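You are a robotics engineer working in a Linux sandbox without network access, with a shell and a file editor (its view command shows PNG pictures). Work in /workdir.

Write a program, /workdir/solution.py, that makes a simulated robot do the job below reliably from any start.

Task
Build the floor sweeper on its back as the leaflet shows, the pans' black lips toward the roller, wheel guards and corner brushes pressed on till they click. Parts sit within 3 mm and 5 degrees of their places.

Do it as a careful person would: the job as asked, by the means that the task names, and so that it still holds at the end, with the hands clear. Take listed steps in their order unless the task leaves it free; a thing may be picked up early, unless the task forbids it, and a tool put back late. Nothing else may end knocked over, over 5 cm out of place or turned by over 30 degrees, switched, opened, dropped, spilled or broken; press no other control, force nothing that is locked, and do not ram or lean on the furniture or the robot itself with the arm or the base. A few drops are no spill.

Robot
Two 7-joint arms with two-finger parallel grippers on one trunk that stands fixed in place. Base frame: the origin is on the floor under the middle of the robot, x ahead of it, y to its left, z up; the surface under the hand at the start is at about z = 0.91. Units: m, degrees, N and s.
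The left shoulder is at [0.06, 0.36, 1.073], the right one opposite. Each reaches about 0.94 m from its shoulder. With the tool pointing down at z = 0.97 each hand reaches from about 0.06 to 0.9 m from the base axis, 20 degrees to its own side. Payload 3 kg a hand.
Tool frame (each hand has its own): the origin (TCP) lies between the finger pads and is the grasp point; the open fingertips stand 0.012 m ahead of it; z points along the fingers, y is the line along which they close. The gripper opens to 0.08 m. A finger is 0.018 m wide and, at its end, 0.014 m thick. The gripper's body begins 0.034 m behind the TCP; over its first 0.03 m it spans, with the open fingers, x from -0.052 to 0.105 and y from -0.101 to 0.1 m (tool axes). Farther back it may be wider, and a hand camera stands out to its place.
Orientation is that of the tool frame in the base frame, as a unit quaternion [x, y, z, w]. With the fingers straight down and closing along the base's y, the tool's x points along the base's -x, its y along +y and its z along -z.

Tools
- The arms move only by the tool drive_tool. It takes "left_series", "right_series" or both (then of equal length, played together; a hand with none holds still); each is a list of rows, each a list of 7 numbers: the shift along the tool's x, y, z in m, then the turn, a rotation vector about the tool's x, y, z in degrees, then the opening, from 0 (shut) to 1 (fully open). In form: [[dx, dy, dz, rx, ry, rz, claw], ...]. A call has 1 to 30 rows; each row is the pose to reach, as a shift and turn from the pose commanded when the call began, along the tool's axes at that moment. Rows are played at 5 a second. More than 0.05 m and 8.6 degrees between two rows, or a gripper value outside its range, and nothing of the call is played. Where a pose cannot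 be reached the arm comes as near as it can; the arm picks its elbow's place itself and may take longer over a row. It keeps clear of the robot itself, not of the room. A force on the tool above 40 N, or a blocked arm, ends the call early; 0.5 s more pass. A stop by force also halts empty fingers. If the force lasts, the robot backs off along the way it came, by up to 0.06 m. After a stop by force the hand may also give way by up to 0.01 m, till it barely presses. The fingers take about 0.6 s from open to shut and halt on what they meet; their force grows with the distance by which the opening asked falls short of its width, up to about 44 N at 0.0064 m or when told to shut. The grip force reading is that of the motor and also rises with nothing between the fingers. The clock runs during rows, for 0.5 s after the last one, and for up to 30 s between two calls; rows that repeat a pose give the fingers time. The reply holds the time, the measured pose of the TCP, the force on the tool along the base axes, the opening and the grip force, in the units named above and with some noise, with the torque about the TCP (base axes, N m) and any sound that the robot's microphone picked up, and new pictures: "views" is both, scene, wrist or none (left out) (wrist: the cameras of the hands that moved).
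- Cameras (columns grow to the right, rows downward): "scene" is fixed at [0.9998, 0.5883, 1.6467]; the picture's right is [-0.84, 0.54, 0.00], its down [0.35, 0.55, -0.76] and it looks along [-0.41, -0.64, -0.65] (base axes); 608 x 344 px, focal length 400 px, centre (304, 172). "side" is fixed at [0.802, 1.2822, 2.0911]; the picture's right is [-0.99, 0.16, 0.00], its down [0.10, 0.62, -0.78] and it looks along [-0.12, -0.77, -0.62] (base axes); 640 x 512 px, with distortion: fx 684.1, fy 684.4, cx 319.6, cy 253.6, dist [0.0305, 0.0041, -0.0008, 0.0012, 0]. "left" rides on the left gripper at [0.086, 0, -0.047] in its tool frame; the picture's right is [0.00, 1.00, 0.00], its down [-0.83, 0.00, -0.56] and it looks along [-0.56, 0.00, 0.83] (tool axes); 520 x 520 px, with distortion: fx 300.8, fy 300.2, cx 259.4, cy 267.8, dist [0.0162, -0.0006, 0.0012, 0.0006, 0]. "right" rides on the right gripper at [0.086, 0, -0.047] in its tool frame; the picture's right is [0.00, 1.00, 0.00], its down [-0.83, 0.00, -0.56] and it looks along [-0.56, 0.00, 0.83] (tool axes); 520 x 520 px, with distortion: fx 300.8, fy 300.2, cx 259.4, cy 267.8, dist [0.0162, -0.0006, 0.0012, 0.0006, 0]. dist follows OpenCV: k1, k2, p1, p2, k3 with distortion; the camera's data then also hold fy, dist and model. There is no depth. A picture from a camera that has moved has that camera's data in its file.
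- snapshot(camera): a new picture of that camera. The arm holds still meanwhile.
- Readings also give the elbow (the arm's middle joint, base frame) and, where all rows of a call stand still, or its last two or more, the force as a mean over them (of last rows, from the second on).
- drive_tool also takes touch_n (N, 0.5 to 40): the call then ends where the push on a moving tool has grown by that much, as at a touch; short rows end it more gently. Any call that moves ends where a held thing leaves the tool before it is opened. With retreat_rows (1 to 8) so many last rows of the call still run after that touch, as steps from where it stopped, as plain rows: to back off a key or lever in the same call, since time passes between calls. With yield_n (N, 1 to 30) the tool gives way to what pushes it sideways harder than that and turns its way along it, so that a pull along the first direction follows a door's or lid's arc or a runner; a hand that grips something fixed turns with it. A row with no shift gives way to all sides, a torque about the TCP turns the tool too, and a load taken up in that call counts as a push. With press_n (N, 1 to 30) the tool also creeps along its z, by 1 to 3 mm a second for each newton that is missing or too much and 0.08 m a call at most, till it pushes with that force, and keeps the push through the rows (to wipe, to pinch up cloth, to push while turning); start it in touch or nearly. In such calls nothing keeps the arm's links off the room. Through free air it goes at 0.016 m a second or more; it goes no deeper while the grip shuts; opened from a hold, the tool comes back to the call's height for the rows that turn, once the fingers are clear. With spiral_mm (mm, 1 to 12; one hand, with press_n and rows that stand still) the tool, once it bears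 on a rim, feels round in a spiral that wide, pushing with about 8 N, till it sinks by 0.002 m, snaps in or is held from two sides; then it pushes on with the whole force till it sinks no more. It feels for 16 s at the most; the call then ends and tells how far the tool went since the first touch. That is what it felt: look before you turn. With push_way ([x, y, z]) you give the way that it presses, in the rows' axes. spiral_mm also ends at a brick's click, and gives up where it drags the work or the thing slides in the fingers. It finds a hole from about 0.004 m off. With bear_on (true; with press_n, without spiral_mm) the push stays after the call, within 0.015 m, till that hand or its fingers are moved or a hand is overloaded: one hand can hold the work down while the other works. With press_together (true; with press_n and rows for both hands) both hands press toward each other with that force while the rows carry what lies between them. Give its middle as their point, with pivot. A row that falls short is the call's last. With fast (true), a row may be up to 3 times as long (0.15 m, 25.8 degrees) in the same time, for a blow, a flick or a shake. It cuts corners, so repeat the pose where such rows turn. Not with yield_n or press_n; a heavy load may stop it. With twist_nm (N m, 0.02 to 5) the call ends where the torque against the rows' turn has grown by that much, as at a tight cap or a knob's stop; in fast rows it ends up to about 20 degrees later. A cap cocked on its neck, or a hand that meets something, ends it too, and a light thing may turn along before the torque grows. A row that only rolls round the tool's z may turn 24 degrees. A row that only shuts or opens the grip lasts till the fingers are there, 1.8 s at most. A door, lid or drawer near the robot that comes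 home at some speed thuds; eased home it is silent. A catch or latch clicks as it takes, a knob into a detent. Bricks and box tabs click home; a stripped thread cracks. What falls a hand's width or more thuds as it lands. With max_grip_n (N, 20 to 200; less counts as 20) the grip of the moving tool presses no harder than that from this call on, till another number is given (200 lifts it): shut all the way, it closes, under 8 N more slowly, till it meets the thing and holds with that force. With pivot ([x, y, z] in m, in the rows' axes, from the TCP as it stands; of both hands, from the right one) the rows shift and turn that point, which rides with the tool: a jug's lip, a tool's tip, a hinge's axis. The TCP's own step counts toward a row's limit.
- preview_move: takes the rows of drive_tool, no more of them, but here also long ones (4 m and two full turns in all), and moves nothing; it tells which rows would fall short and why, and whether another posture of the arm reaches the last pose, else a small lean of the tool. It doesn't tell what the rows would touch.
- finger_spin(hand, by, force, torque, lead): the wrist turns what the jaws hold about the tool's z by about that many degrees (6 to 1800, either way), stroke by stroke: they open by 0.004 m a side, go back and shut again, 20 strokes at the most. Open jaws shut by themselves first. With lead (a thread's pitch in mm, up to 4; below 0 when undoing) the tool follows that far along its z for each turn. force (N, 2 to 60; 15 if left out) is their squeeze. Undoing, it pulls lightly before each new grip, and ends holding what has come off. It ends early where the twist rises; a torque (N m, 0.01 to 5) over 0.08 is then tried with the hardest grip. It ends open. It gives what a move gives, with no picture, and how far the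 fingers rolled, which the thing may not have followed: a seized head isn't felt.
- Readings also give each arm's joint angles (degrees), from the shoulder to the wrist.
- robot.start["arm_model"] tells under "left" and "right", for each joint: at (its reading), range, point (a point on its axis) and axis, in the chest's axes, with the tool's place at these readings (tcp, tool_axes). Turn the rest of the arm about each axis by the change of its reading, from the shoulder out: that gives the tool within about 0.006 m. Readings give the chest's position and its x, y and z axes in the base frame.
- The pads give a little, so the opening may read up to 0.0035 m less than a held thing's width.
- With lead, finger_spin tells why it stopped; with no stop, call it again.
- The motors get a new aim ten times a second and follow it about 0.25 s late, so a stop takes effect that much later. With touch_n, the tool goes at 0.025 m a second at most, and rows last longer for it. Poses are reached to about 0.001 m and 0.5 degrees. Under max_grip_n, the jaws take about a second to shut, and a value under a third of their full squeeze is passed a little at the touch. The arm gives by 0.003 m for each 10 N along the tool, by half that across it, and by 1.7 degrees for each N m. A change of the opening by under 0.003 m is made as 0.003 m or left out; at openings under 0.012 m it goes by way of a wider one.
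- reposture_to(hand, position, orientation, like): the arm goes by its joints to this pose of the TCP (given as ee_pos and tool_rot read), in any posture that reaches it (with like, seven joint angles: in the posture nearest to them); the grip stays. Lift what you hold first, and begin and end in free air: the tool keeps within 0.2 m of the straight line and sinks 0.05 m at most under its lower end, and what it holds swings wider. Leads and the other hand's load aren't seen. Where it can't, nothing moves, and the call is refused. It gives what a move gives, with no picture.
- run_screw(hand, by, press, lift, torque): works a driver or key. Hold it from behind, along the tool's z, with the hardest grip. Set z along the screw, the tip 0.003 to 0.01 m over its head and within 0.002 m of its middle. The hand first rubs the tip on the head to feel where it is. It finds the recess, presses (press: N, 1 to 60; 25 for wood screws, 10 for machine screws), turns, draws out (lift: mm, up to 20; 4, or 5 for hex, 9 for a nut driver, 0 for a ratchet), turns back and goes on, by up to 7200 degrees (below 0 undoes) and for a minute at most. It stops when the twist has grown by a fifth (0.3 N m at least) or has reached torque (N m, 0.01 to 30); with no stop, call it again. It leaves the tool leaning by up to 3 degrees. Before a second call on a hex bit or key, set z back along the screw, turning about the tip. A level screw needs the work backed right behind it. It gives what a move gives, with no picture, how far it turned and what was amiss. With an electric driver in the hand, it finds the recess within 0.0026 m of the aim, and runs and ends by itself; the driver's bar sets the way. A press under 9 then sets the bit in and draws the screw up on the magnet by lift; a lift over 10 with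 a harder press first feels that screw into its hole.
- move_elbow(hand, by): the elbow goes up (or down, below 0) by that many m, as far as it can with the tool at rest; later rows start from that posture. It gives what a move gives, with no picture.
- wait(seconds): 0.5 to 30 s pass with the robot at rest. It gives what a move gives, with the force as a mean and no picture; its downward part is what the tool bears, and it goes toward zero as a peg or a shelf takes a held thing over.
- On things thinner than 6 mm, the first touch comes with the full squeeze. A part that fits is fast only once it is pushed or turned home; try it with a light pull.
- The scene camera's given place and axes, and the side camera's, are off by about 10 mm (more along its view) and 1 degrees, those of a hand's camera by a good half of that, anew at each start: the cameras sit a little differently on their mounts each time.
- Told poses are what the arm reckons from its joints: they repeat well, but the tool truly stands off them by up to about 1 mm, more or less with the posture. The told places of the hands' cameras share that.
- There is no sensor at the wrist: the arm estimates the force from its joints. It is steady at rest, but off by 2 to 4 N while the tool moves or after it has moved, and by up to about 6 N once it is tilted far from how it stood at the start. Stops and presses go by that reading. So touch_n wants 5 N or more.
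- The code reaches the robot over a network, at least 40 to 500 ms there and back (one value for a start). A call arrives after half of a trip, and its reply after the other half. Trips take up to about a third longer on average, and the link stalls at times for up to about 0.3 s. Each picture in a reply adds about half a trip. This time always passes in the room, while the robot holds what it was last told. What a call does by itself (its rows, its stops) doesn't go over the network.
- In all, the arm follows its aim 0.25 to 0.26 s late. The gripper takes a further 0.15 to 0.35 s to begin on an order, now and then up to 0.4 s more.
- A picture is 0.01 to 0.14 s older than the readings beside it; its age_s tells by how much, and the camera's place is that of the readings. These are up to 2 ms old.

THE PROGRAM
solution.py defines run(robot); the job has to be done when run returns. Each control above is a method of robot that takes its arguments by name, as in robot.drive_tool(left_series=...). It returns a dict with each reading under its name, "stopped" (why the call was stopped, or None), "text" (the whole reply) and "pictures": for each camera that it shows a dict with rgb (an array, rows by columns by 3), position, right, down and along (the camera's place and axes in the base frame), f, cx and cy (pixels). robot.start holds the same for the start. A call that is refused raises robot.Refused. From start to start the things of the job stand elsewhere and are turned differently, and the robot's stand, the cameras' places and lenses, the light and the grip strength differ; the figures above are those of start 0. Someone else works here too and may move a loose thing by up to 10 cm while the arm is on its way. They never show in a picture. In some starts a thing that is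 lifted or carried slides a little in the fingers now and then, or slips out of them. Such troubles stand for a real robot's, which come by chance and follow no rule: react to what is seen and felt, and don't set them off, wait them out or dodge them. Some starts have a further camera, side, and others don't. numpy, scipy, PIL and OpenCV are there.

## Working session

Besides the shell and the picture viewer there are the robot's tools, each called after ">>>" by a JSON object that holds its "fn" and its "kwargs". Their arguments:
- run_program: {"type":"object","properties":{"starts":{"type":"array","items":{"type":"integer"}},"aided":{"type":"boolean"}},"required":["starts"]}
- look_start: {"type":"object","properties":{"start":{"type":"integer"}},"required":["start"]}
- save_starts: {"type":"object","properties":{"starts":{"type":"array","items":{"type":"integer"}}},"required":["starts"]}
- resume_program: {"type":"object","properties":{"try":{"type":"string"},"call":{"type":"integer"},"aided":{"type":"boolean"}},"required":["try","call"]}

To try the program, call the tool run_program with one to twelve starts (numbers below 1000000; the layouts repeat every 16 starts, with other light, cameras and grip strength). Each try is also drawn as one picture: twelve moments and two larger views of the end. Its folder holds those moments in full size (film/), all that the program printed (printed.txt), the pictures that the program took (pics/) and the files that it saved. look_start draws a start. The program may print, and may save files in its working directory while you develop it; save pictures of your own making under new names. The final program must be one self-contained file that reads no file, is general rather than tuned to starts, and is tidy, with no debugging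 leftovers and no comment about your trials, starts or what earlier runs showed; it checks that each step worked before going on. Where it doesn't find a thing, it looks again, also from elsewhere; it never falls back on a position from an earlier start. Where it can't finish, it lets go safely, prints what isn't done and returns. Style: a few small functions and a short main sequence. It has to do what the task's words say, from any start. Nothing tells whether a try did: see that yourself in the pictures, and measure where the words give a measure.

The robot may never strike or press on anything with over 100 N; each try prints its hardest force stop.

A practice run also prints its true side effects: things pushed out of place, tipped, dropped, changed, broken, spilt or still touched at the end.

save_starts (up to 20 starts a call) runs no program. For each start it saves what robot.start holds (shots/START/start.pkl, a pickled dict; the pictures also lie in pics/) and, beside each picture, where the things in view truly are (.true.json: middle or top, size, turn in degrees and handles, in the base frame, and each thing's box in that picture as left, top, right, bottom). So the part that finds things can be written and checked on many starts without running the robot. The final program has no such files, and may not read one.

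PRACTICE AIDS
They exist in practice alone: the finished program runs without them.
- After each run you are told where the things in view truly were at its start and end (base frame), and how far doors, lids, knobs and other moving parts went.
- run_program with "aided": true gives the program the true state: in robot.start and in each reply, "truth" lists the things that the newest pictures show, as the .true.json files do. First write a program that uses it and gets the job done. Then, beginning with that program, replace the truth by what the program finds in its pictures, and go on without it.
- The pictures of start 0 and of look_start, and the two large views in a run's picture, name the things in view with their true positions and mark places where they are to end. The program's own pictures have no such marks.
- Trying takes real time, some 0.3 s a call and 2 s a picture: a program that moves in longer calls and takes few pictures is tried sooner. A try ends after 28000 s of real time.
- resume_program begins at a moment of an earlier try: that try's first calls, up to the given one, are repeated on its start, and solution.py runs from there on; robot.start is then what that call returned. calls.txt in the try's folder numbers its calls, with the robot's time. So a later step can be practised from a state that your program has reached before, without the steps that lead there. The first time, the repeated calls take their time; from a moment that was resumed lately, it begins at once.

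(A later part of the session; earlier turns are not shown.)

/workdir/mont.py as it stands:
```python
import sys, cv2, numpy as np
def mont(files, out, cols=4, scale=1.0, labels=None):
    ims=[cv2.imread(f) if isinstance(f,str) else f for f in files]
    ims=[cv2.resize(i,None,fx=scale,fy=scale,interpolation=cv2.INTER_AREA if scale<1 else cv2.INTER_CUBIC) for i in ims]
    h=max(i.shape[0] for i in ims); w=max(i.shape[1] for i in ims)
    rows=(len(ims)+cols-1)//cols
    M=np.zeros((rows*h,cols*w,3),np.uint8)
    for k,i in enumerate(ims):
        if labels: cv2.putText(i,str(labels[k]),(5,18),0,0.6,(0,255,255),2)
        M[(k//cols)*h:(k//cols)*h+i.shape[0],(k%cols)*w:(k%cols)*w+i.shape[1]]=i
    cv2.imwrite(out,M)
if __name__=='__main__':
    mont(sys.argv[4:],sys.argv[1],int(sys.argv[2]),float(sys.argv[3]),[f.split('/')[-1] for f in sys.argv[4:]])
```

```bash
cd /workdir; python3 -c "
from mont import *
mont([f'shots/{i}/pics/000_{c}.png' for i in (4,12,1) for c in ('left','right')],'v/a.png',3,1.0)
"; grep -h -o '"name": "[^"]*"' shots/*/pics/*.true.json | sort | uniq -c; python3 - <<'E'
import json,glob
seen=set()
for f in glob.glob('/workdir/shots/*/pics/*.true.json'):
    for t in json.load(open(f))['things']:
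        k=(t['name'],tuple(t['size']),tuple(t['foot_top_z']),tuple(sorted(t)))
        if k not in seen: seen.add(k); print(k)
E
```

```text
    128 "name": "black wheel guard"
     64 "name": "brush roller"
    256 "name": "corner brush"
    128 "name": "grey dust pan"
     64 "name": "red sweeper housing"
     12 "name": "sweeper leaflet"
    256 "name": "sweeper wheel"
     52 "name": "wheel rack"
     64 "name": "yellow comb"
('red sweeper housing', (0.25, 0.254, 0.049), (0.91, 0.959), ('box', 'centre', 'foot_top_z', 'name', 'size', 'tilt', 'yaw'))
('yellow comb', (0.17, 0.012, 0.009), (0.91, 0.919), ('box', 'centre', 'foot_top_z', 'name', 'size', 'tilt', 'yaw'))
('brush roller', (0.189, 0.042, 0.042), (0.916, 0.964), ('box', 'centre', 'foot_top_z', 'name', 'size', 'tilt', 'yaw'))
('grey dust pan', (0.17, 0.057, 0.048), (0.91, 0.958), ('box', 'centre', 'foot_top_z', 'name', 'size', 'tilt', 'yaw'))
('sweeper wheel', (0.038, 0.048, 0.048), (0.914, 0.97), ('box', 'centre', 'foot_top_z', 'name', 'size', 'tilt', 'yaw'))
('black wheel guard', (0.047, 0.184, 0.014), (0.91, 0.924), ('box', 'centre', 'foot_top_z', 'name', 'size', 'tilt', 'yaw'))
('corner brush', (0.036, 0.036, 0.024), (0.91, 0.934), ('box', 'centre', 'foot_top_z', 'name', 'size', 'tilt', 'yaw'))
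('wheel rack', (0.052, 0.29, 0.036), (0.91, 0.946), ('box', 'centre', 'foot_top_z', 'name', 'size', 'tilt', 'yaw'))
('sweeper wheel', (0.038, 0.048, 0.048), (0.914, 0.97), ('centre', 'foot_top_z', 'name', 'size', 'tilt', 'yaw'))
('black wheel guard', (0.047, 0.184, 0.014), (0.91, 0.924), ('centre', 'foot_top_z', 'name', 'size', 'tilt', 'yaw'))
('corner brush', (0.036, 0.036, 0.024), (0.91, 0.934), ('centre', 'foot_top_z', 'name', 'size', 'tilt', 'yaw'))
('wheel rack', (0.052, 0.29, 0.036), (0.91, 0.946), ('centre', 'foot_top_z', 'name', 'size', 'tilt', 'yaw'))
('grey dust pan', (0.17, 0.057, 0.048), (0.91, 0.958), ('centre', 'foot_top_z', 'name', 'size', 'tilt', 'yaw'))
('sweeper leaflet', (0.42, 0.193, 0.265), (0.91, 1.175), ('box', 'centre', 'foot_top_z', 'name', 'size', 'tilt', 'yaw'))
('yellow comb', (0.17, 0.012, 0.009), (0.91, 0.919), ('centre', 'foot_top_z', 'name', 'size', 'tilt', 'yaw'))
('brush roller', (0.189, 0.042, 0.042), (0.916, 0.964), ('centre', 'foot_top_z', 'name', 'size', 'tilt', 'yaw'))
```

View /workdir/v/a.png

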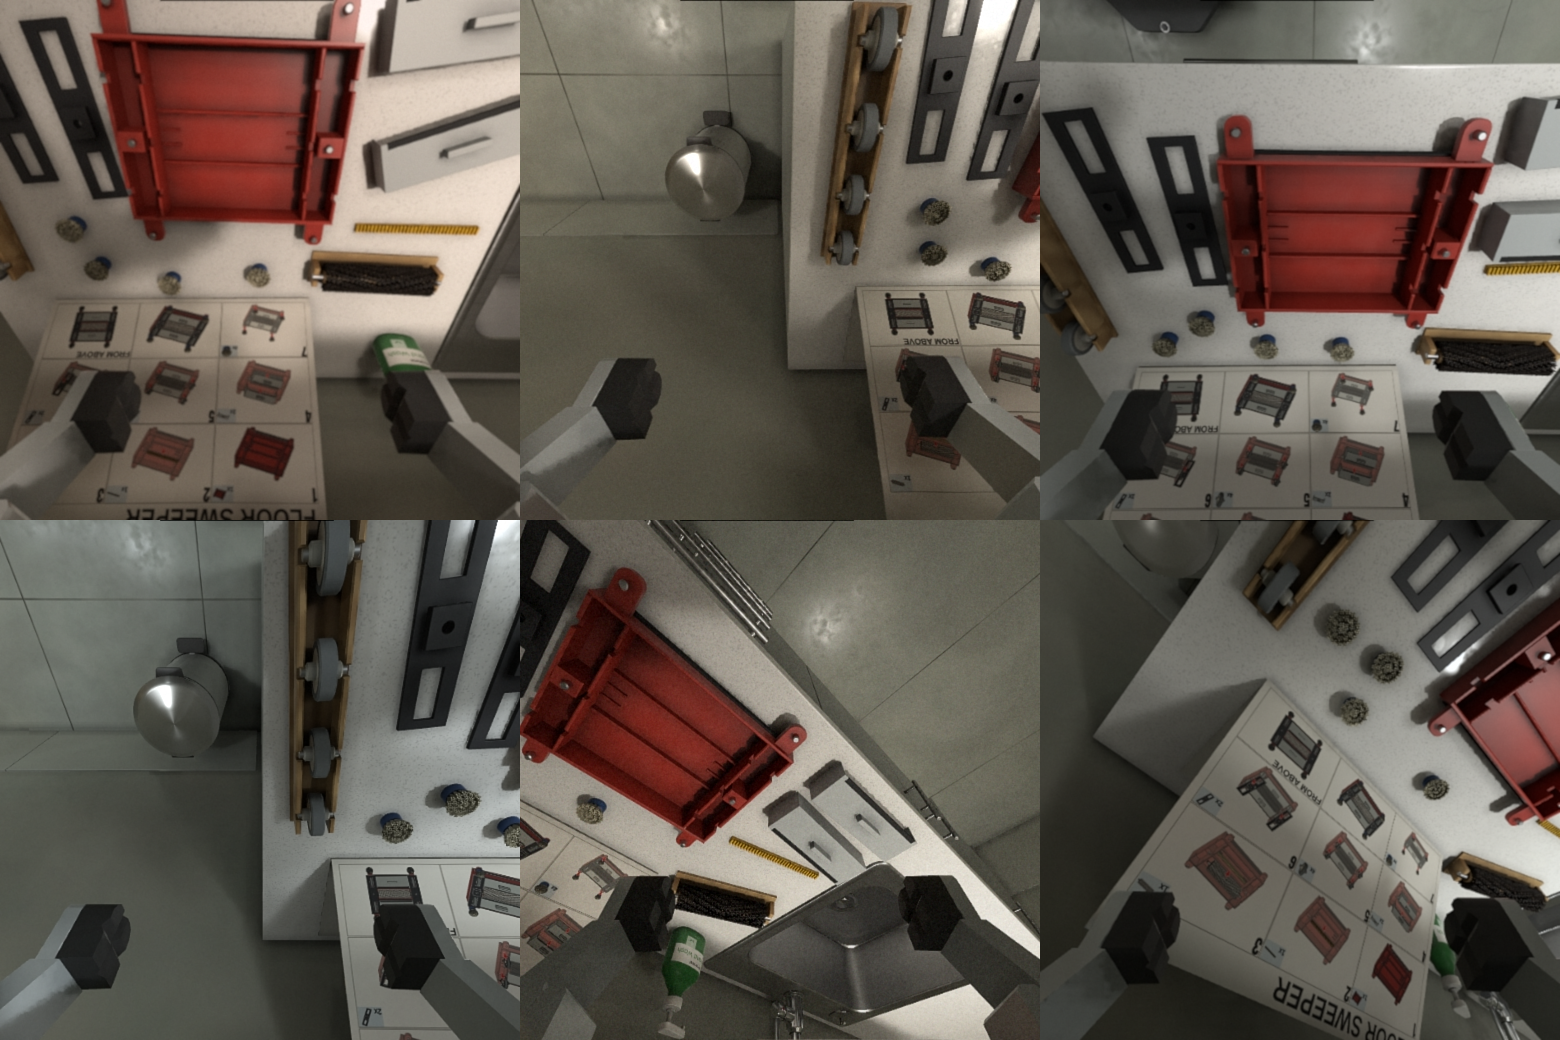

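```bash
cd /workdir; cat > lib0.py <<'E'
import numpy as np, cv2, pickle, time, os
from scipy.spatial.transform import Rotation as Rot
CAM_P=np.array([0.086,0,-0.047])
def toolR(yaw, pitch=0.0, roll=0.0):
    """fingers down, camera side toward -x turned by yaw; pitch>0 points the fingers ahead"""
    return (Rot.from_euler('z',yaw,degrees=True)*Rot.from_euler('y',-pitch,degrees=True)*Rot.from_euler('x',roll,degrees=True)*Rot.from_quat([0,1,0,0])).as_matrix()
class Arm:
    def __init__(s,robot,hand):
        s.r=robot; s.h=hand; s.claw=robot.start[hand+'_width']/0.08; s.claw=min(1,s.claw); s.upd(robot.start)
    def upd(s,rep):
        s.rep=rep
        s.p=np.array(rep[s.h+'_ee_pos']); s.R=Rot.from_quat(rep[s.h+'_tool_rot']).as_matrix()
        s.f=np.array(rep[s.h+'_contact_force']); s.w=rep[s.h+'_width']
    def rows(s,p,R,claw,step=0.045,ang=8.0):
        d=s.R.T@(np.array(p)-s.p); rv=Rot.from_matrix(s.R.T@R).as_rotvec(degrees=True)
        n=int(max(1,np.ceil(np.linalg.norm(d)/step),np.ceil(np.linalg.norm(rv)/ang)))
        return [[*map(float,d*k/n),*map(float,rv*k/n),claw] for k in range(1,n+1)]
    def go(s,p=None,R=None,claw=None,step=0.045,hold=0,**kw):
        p=s.p if p is None else p; R=s.R if R is None else R
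        if claw is not None: s.claw=claw
        while True:
            rows=s.rows(p,R,s.claw,step)
            last=len(rows)+hold<=30
            rows=rows+[rows[-1]]*hold if last else rows[:25]
            rep=s.r.drive_tool(**{s.h+'_series':rows},**kw); s.upd(rep)
            if last or rep['stopped']: break
        e=np.linalg.norm(s.p-p)
        if rep['stopped'] or e>0.003: print('  go',s.h,'err',round(e,4),rep['stopped'])
        return rep
    def look(s,target,dist,yaw,pitch,name=None):
        R=toolR(yaw,pitch); al=R@np.array([-0.56,0,0.83])
        p=np.array(target)-al*dist-R@CAM_P
        s.go(p,R); return s.snap(name)
    def snap(s,name=None):
        rep=s.r.snapshot(camera=s.h); s.upd(rep)
        if name: pickle.dump(rep,open(name+'.pkl','wb'))
        return rep['pictures'][s.h]
E
cat lib0.py > solution.py; cat >> solution.py <<'E'
def run(robot):
    print(os.getcwd())
    print(robot.start['truth'])
    L=Arm(robot,'left')
    L.look([0.76,0.37,1.04],0.33,0,20,'leaf')
    print(L.rep['text'])
    for z,x in ((1.10,0.79),(1.02,0.75),(0.96,0.72)):
        for y in (0.50,0.37,0.24):
            L.look([x,y,z],0.17,0,20 if z>1 else 5)
    print(L.rep['truth'])
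E
```

```text
(no output)
```

>>> {"fn": "run_program", "kwargs": {"starts": [4], "aided": true}}

```text
start 4: the program crashed; ended at 3 s after 2 calls; force stops 0; side effects: none; picture: runs/003_start4/film.png
truly, at the start (base frame, m): red sweeper housing middle [0.454, 0.468, 0.934], turned -92.0 degrees; yellow comb middle [0.576, 0.715, 0.914], turned -92.0 degrees; brush roller middle [0.645, 0.667, 0.94], turned -94.0 degrees; grey dust pan middle [0.353, 0.706, 0.934], turned -84.0 degrees; grey dust pan middle [0.459, 0.721, 0.934], turned -72.0 degrees; sweeper wheel middle [0.385, 0.129, 0.942], turned -92.0 degrees; sweeper wheel middle [0.461, 0.127, 0.942], turned -92.0 degrees; sweeper wheel middle [0.537, 0.124, 0.942], turned -92.0 degrees; sweeper wheel middle [0.613, 0.122, 0.942], turned -92.0 degrees; black wheel guard middle [0.436, 0.293, 0.917], turned -86.0 degrees; black wheel guard middle [0.415, 0.21, 0.917], turned -86.0 degrees; corner brush middle [0.567, 0.24, 0.922], turned 85.0 degrees; corner brush middle [0.633, 0.256, 0.922], turned 136.0 degrees; corner brush middle [0.662, 0.359, 0.922], turned 171.0 degrees; corner brush middle [0.647, 0.495, 0.922], turned -40.0 degrees; wheel rack middle [0.5, 0.125, 0.928], turned -92.0 degrees
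truly, at the end (base frame, m): red sweeper housing middle [0.454, 0.468, 0.934], turned -92.0 degrees; yellow comb middle [0.576, 0.715, 0.914], turned -92.0 degrees; brush roller middle [0.645, 0.667, 0.94], turned -94.0 degrees; grey dust pan middle [0.353, 0.706, 0.934], turned -84.0 degrees; grey dust pan middle [0.459, 0.721, 0.934], turned -72.0 degrees; sweeper wheel middle [0.385, 0.129, 0.942], turned -92.0 degrees; sweeper wheel middle [0.461, 0.127, 0.942], turned -92.0 degrees; sweeper wheel middle [0.537, 0.124, 0.942], turned -92.0 degrees; sweeper wheel middle [0.613, 0.122, 0.942], turned -92.0 degrees; black wheel guard middle [0.436, 0.293, 0.917], turned -86.0 degrees; black wheel guard middle [0.415, 0.21, 0.917], turned -86.0 degrees; corner brush middle [0.567, 0.24, 0.922], turned 85.0 degrees; corner brush middle [0.633, 0.256, 0.922], turned 136.0 degrees; corner brush middle [0.662, 0.359, 0.922], turned 171.0 degrees; corner brush middle [0.647, 0.495, 0.922], turned -40.0 degrees; sweeper leaflet middle [0.798, 0.368, 1.043], turned -90.0 degrees
721, 0.934], 'size': [0.17, 0.057, 0.048], 'yaw': -72.0, 'tilt': 0, 'foot_top_z': [0.91, 0.958]}, {'name': 'sweeper wheel', 'centre': [0.385, 0.129, 0.942], 'size': [0.038, 0.048, 0.048], 'yaw': -92.0, 'tilt': 11, 'foot_top_z': [0.914, 0.97]}, {'name': 'sweeper wheel', 'centre': [0.461, 0.127, 0.942], 'size': [0.038, 0.048, 0.048], 'yaw': -92.0, 'tilt': 11, 'foot_top_z': [0.914, 0.97]}, {'name': 'sweeper wheel', 'centre': [0.537, 0.124, 0.942], 'size': [0.038, 0.048, 0.048], 'yaw': -92.0, 'tilt': 11, 'foot_top_z': [0.914, 0.97]}, {'name': 'sweeper wheel', 'centre': [0.613, 0.122, 0.942], 'size': [0.038, 0.048, 0.048], 'yaw': -92.0, 'tilt': 11, 'foot_top_z': [0.914, 0.97]}, {'name': 'black wheel guard',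 'centre': [0.436, 0.293, 0.917], 'size': [0.047, 0.184, 0.014], 'yaw': -86.0, 'tilt': 0, 'foot_top_z': [0.91, 0.924]}, {'name': 'black wheel guard', 'centre': [0.415, 0.21, 0.917], 'size': [0.047, 0.184, 0.014], 'yaw': -86.0, 'tilt': 0, 'foot_top_z': [0.91, 0.924]}, {'name': 'corner brush', 'centre': [0.567, 0.24, 0.922], 'size': [0.036, 0.036, 0.024], 'yaw': 85.0, 'tilt': 0, 'foot_top_z': [0.91, 0.934]}, {'name': 'corner brush', 'centre': [0.633, 0.256, 0.922], 'size': [0.036, 0.036, 0.024], 'yaw': 136.0, 'tilt': 0, 'foot_top_z': [0.91, 0.934]}, {'name': 'corner brush', 'centre': [0.662, 0.359, 0.922], 'size': [0.036, 0.036, 0.024], 'yaw': 171.0, 'tilt': 0, 'foot_top_z': [0.91, 0.934]}, {'name': 'corner brush', 'centre': [0.647, 0.495, 0.922], 'size': [0.036, 0.036, 0.024], 'yaw': -40.0, 'tilt': 0, 'foot_top_z': [0.91, 0.934]}, {'name': 'wheel rack', 'centre': [0.5, 0.125, 0.928], 'size': [0.052, 0.29, 0.036], 'yaw': -92.0, 'tilt': 0, 'foot_top_z': [0.91, 0.946]}]
Traceback (most recent call last):
  File "solution.py", line 42, in run
    L.look([0.76,0.37,1.04],0.33,0,20,'leaf')
    ~~~~~~^^^^^^^^^^^^^^^^^^^^^^^^^^^^^^^^^^^
  File "solution.py", line 33, in look
    s.go(p,R); return s.snap(name)
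                      ~~~~~~^^^^^^
  File "solution.py", line 35, in snap
    rep=s.r.snapshot(camera=s.h); s.upd(rep)
                                  ~~~~~^^^^^
  File "solution.py", line 12, in upd
    s.p=np.array(rep[s.h+'_ee_pos']); s.R=Rot.from_quat(rep[s.h+'_tool_rot']).as_matrix()
                 ~~~^^^^^^^^^^^^^^^
KeyError: 'left_ee_pos'
```

```bash
cd /workdir; sed -i 's/rep=s.r.snapshot(camera=s.h); s.upd(rep)/rep=s.r.snapshot(camera=s.h); s.srep=rep/' lib0.py
cat lib0.py > solution.py; cat >> solution.py <<'E'
def run(robot):
    print(os.getcwd())
    L=Arm(robot,'left')
    L.look([0.76,0.37,1.04],0.33,0,20,'leaf')
    print(L.rep['text']); print(L.srep['text'], list(L.srep))
    for z,x in ((1.10,0.79),(1.02,0.75),(0.96,0.72)):
        for y in (0.50,0.37,0.24):
            L.look([x,y,z],0.17,0,20 if z>1 else 5)
E
```

```text
(no output)
```

>>> {"fn": "run_program", "kwargs": {"starts": [4], "aided": true}}

```text
start 4: the program ran to its end; ended at 17 s after 20 calls; force stops 1, the hardest at 40 N; side effects: none; picture: runs/004_start4/film.png
truly, at the start (base frame, m): red sweeper housing middle [0.454, 0.468, 0.934], turned -92.0 degrees; yellow comb middle [0.576, 0.715, 0.914], turned -92.0 degrees; brush roller middle [0.645, 0.667, 0.94], turned -94.0 degrees; grey dust pan middle [0.353, 0.706, 0.934], turned -84.0 degrees; grey dust pan middle [0.459, 0.721, 0.934], turned -72.0 degrees; sweeper wheel middle [0.385, 0.129, 0.942], turned -92.0 degrees; sweeper wheel middle [0.461, 0.127, 0.942], turned -92.0 degrees; sweeper wheel middle [0.537, 0.124, 0.942], turned -92.0 degrees; sweeper wheel middle [0.613, 0.122, 0.942], turned -92.0 degrees; black wheel guard middle [0.436, 0.293, 0.917], turned -86.0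 degrees; black wheel guard middle [0.415, 0.21, 0.917], turned -86.0 degrees; corner brush middle [0.567, 0.24, 0.922], turned 85.0 degrees; corner brush middle [0.633, 0.256, 0.922], turned 136.0 degrees; corner brush middle [0.662, 0.359, 0.922], turned 171.0 degrees; corner brush middle [0.647, 0.495, 0.922], turned -40.0 degrees; wheel rack middle [0.5, 0.125, 0.928], turned -92.0 degrees
truly, at the end (base frame, m): red sweeper housing middle [0.454, 0.468, 0.934], turned -92.0 degrees; yellow comb middle [0.576, 0.715, 0.914], turned -92.0 degrees; brush roller middle [0.645, 0.667, 0.94], turned -94.0 degrees; grey dust pan middle [0.353, 0.706, 0.934], turned -84.0 degrees; grey dust pan middle [0.459, 0.721, 0.934], turned -72.0 degrees; sweeper wheel middle [0.385, 0.129, 0.942], turned -92.0 degrees; sweeper wheel middle [0.461, 0.127, 0.942], turned -92.0 degrees; sweeper wheel middle [0.537, 0.124, 0.942], turned -92.0 degrees; sweeper wheel middle [0.613, 0.122, 0.942], turned -92.0 degrees; black wheel guard middle [0.436, 0.293, 0.917], turned -86.0 degrees; black wheel guard middle [0.415, 0.21, 0.917], turned -86.0 degrees; corner brush middle [0.567, 0.24, 0.922], turned 85.0 degrees; corner brush middle [0.633, 0.256, 0.922], turned 136.0 degrees; corner brush middle [0.662, 0.359, 0.922], turned 171.0 degrees; corner brush middle [0.647, 0.495, 0.922], turned -40.0 degrees; sweeper leaflet middle [0.798, 0.368, 1.043], turned -90.0 degrees
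/workdir/runs/004_start4
clock: 1.6
left_ee_pos: [0.5895, 0.3694, 1.2196]
left_tool_rot: [-0.001, 0.985, -0.001, 0.173]
left_contact_force: [-1.9, 1.9, -0.6]
left_torque: [-0.02, -0.23, -0.21]
left_width: 0.0801
left_grip_force: 0.0
left_joint angles: [-8.7, -17.6, 6.7, 121.7, 3.4, 55.9, -3.3]
left_elbow: [0.0441, 0.3481, 1.3988]
right_ee_pos: [0.4837, 0.0315, 1.2495]
right_tool_rot: [-0.001, 1.0, 0.0, 0.0]
right_contact_force: [1.5, 0.8, 1.6]
right_torque: [-0.11, 0.21, -0.08]
right_width: 0.0801
right_grip_force: 0.0
right_joint angles: [37.6, 3.8, 5.4, 87.5, -0.4, 88.7, 42.9]
right_elbow: [0.1371, -0.2912, 1.3831]
left joints allow a turn about the tool's z of: [250.0, -130.0]
chest position: [0.0, -0.0001, 1.0729]
chest axes: [[1.0, 0.0, 0.0001], [0.0, 1.0, 0.0], [-0.0001, 0.0, 1.0]]
taken ['stopped', 'text', 'taken', 'truth', 'pictures']
  go left err 0.1784 stopped in row 3 (left hand): the arm was blocked (hand on something outside); the commanded pose is now the measured one
  go left err 0.141 stopped in row 2 (left hand): the arm was blocked (hand on something outside); the commanded pose is now the measured one
  go left err 0.1925 stopped in row 2 (left hand): the arm was blocked (hand on something outside); the commanded pose is now the measured one
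  go left err 0.1447 stopped in row 3 (left hand): the force on the tool passed its limit at 40 N (the readings are from after the stop); the commanded pose is now the measured one
  go left err 0.112 stopped in row 2 (left hand): the arm was blocked (hand on something outside); the commanded pose is now the measured one
```

```bash
cd /workdir; ls runs/004_start4 runs/004_start4/*/; cat runs/004_start4/calls.txt; python3 mont.py v/a.png 3 1.2 $(ls runs/004_start4/pics/*left.png | sed -n 2,7p)
```

```text
runs/004_start4:
calls.txt
film
film.png
leaf.pkl
pics
printed.txt
solution.py

runs/004_start4/film/:
00_0s.png
01_0s.png
02_6s.png
03_6s.png
04_6s.png
05_11s.png
06_11s.png
07_16s.png
08_16s.png
09_16s.png
10_17s.png
11_17s.png

runs/004_start4/pics/:
000_left.json
000_left.png
000_right.json
000_right.png
000_scene.json
000_scene.png
000_side.json
000_side.png
002_left.json
002_left.png
004_left.json
004_left.png
007_left.json
007_left.png
009_left.json
009_left.png
011_left.json
011_left.png
014_left.json
014_left.png
016_left.json
016_left.png
018_left.json
018_left.png
021_left.json
021_left.png
023_left.json
023_left.png
1 1.6 s drive_tool
2 1.7 s snapshot
3 3.6 s drive_tool
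4 3.8 s snapshot
5 5.6 s drive_tool
6 5.7 s snapshot
7 7.5 s drive_tool
8 7.6 s snapshot
9 8.8 s drive_tool
10 8.9 s snapshot
11 10.6 s drive_tool
12 10.7 s snapshot
13 12.4 s drive_tool
14 12.5 s snapshot
15 14.4 s drive_tool
16 14.5 s snapshot
17 15.8 s drive_tool
18 15.8 s snapshot
19 17.1 s drive_tool
20 17.3 s snapshot
```

View /workdir/runs/004_start4/film.png

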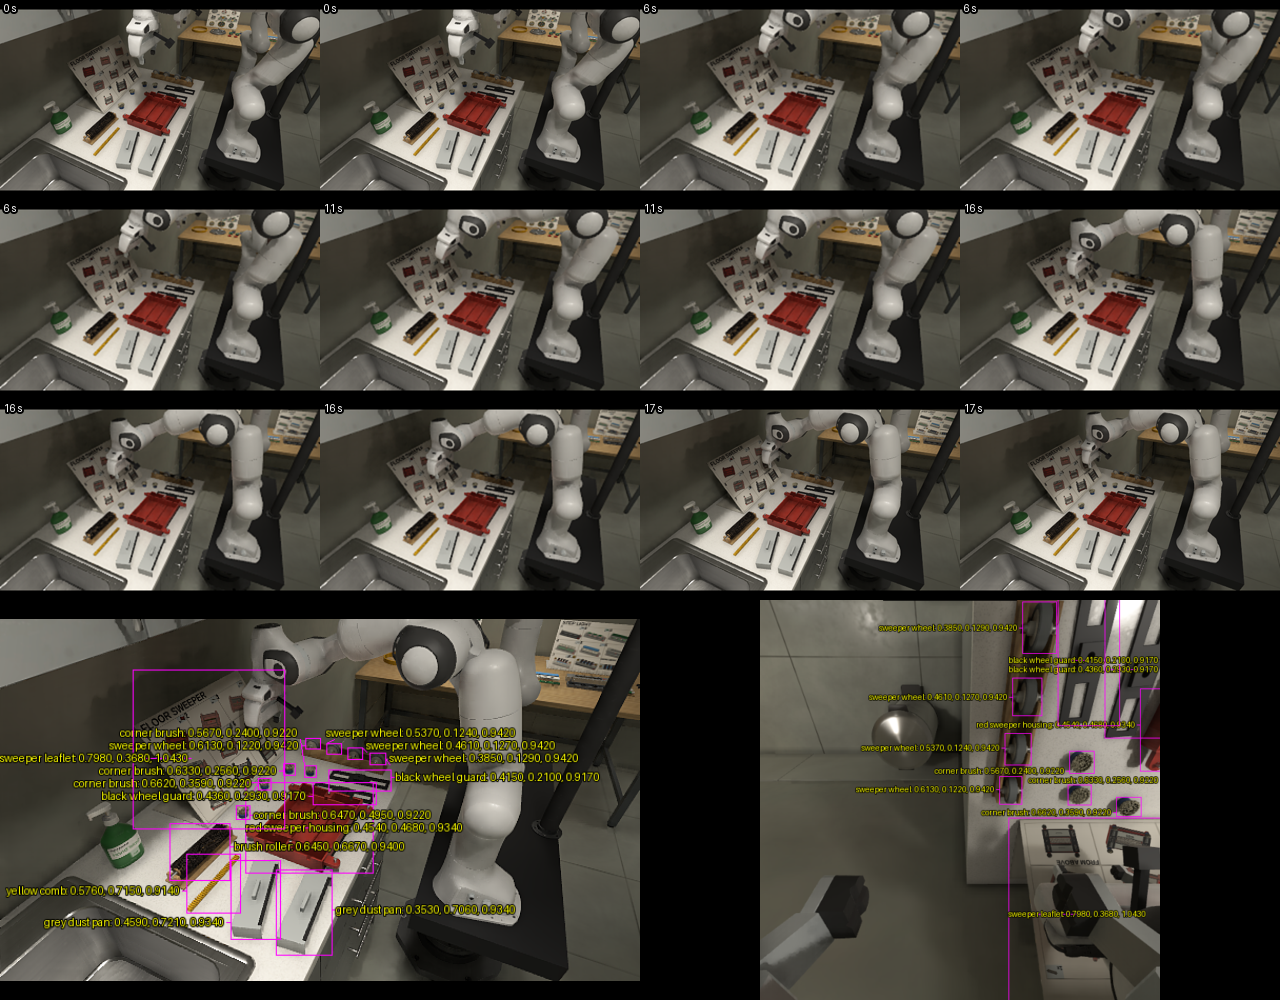

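View /workdir/v/a.png

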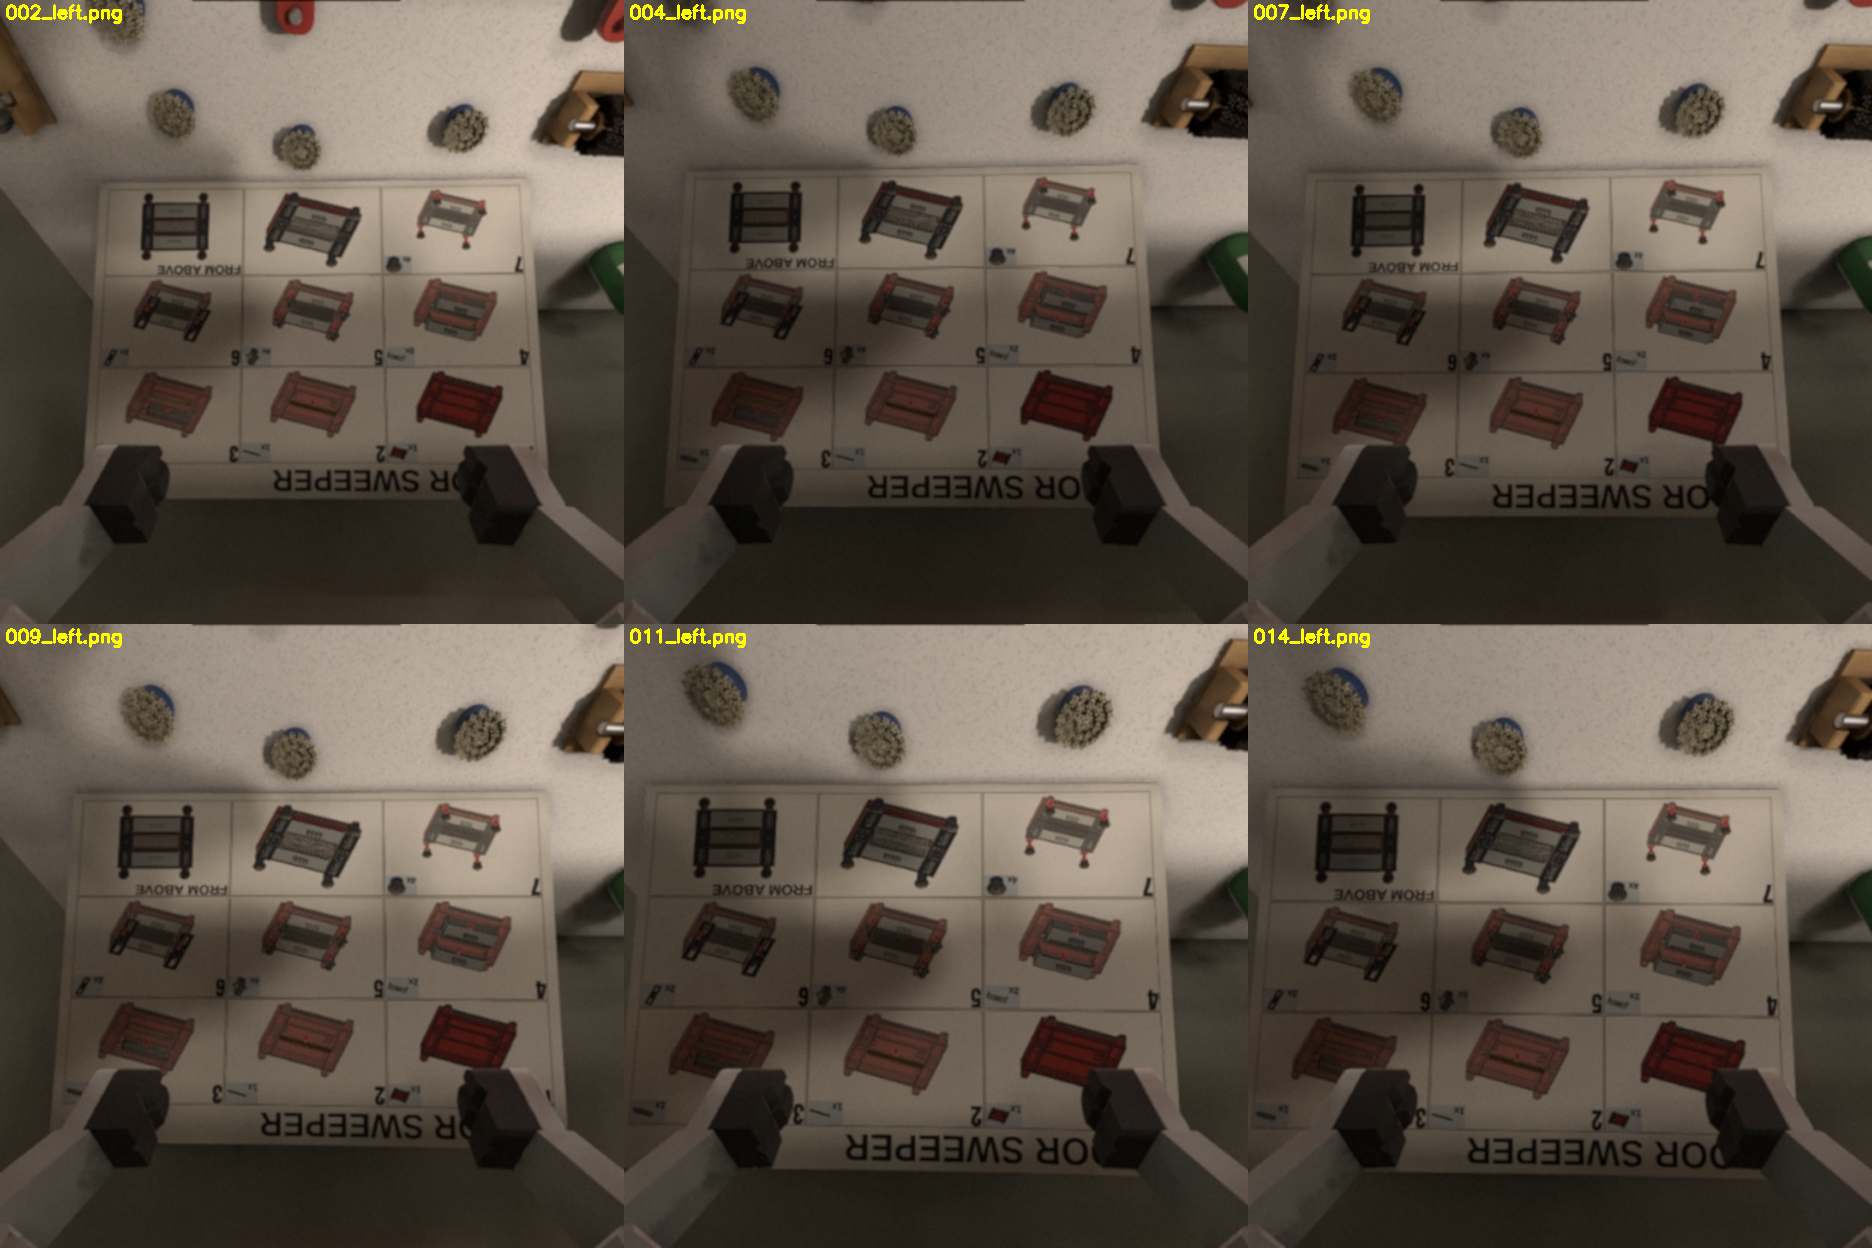

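```bash
cd /workdir; python3 - <<'E'
from mont import *
import glob
fs=sorted(glob.glob('runs/004_start4/pics/*left.png'))[-4:]
mont([cv2.rotate(cv2.imread(f),cv2.ROTATE_180) for f in fs],'v/a.png',2,1.7)
mont([f'shots/{i}/pics/000_side.png' for i in (4,12,5,13,2,11)],'v/b.png',3,1.0,[4,12,5,13,2,11])
E
```

```text
(no output)
```

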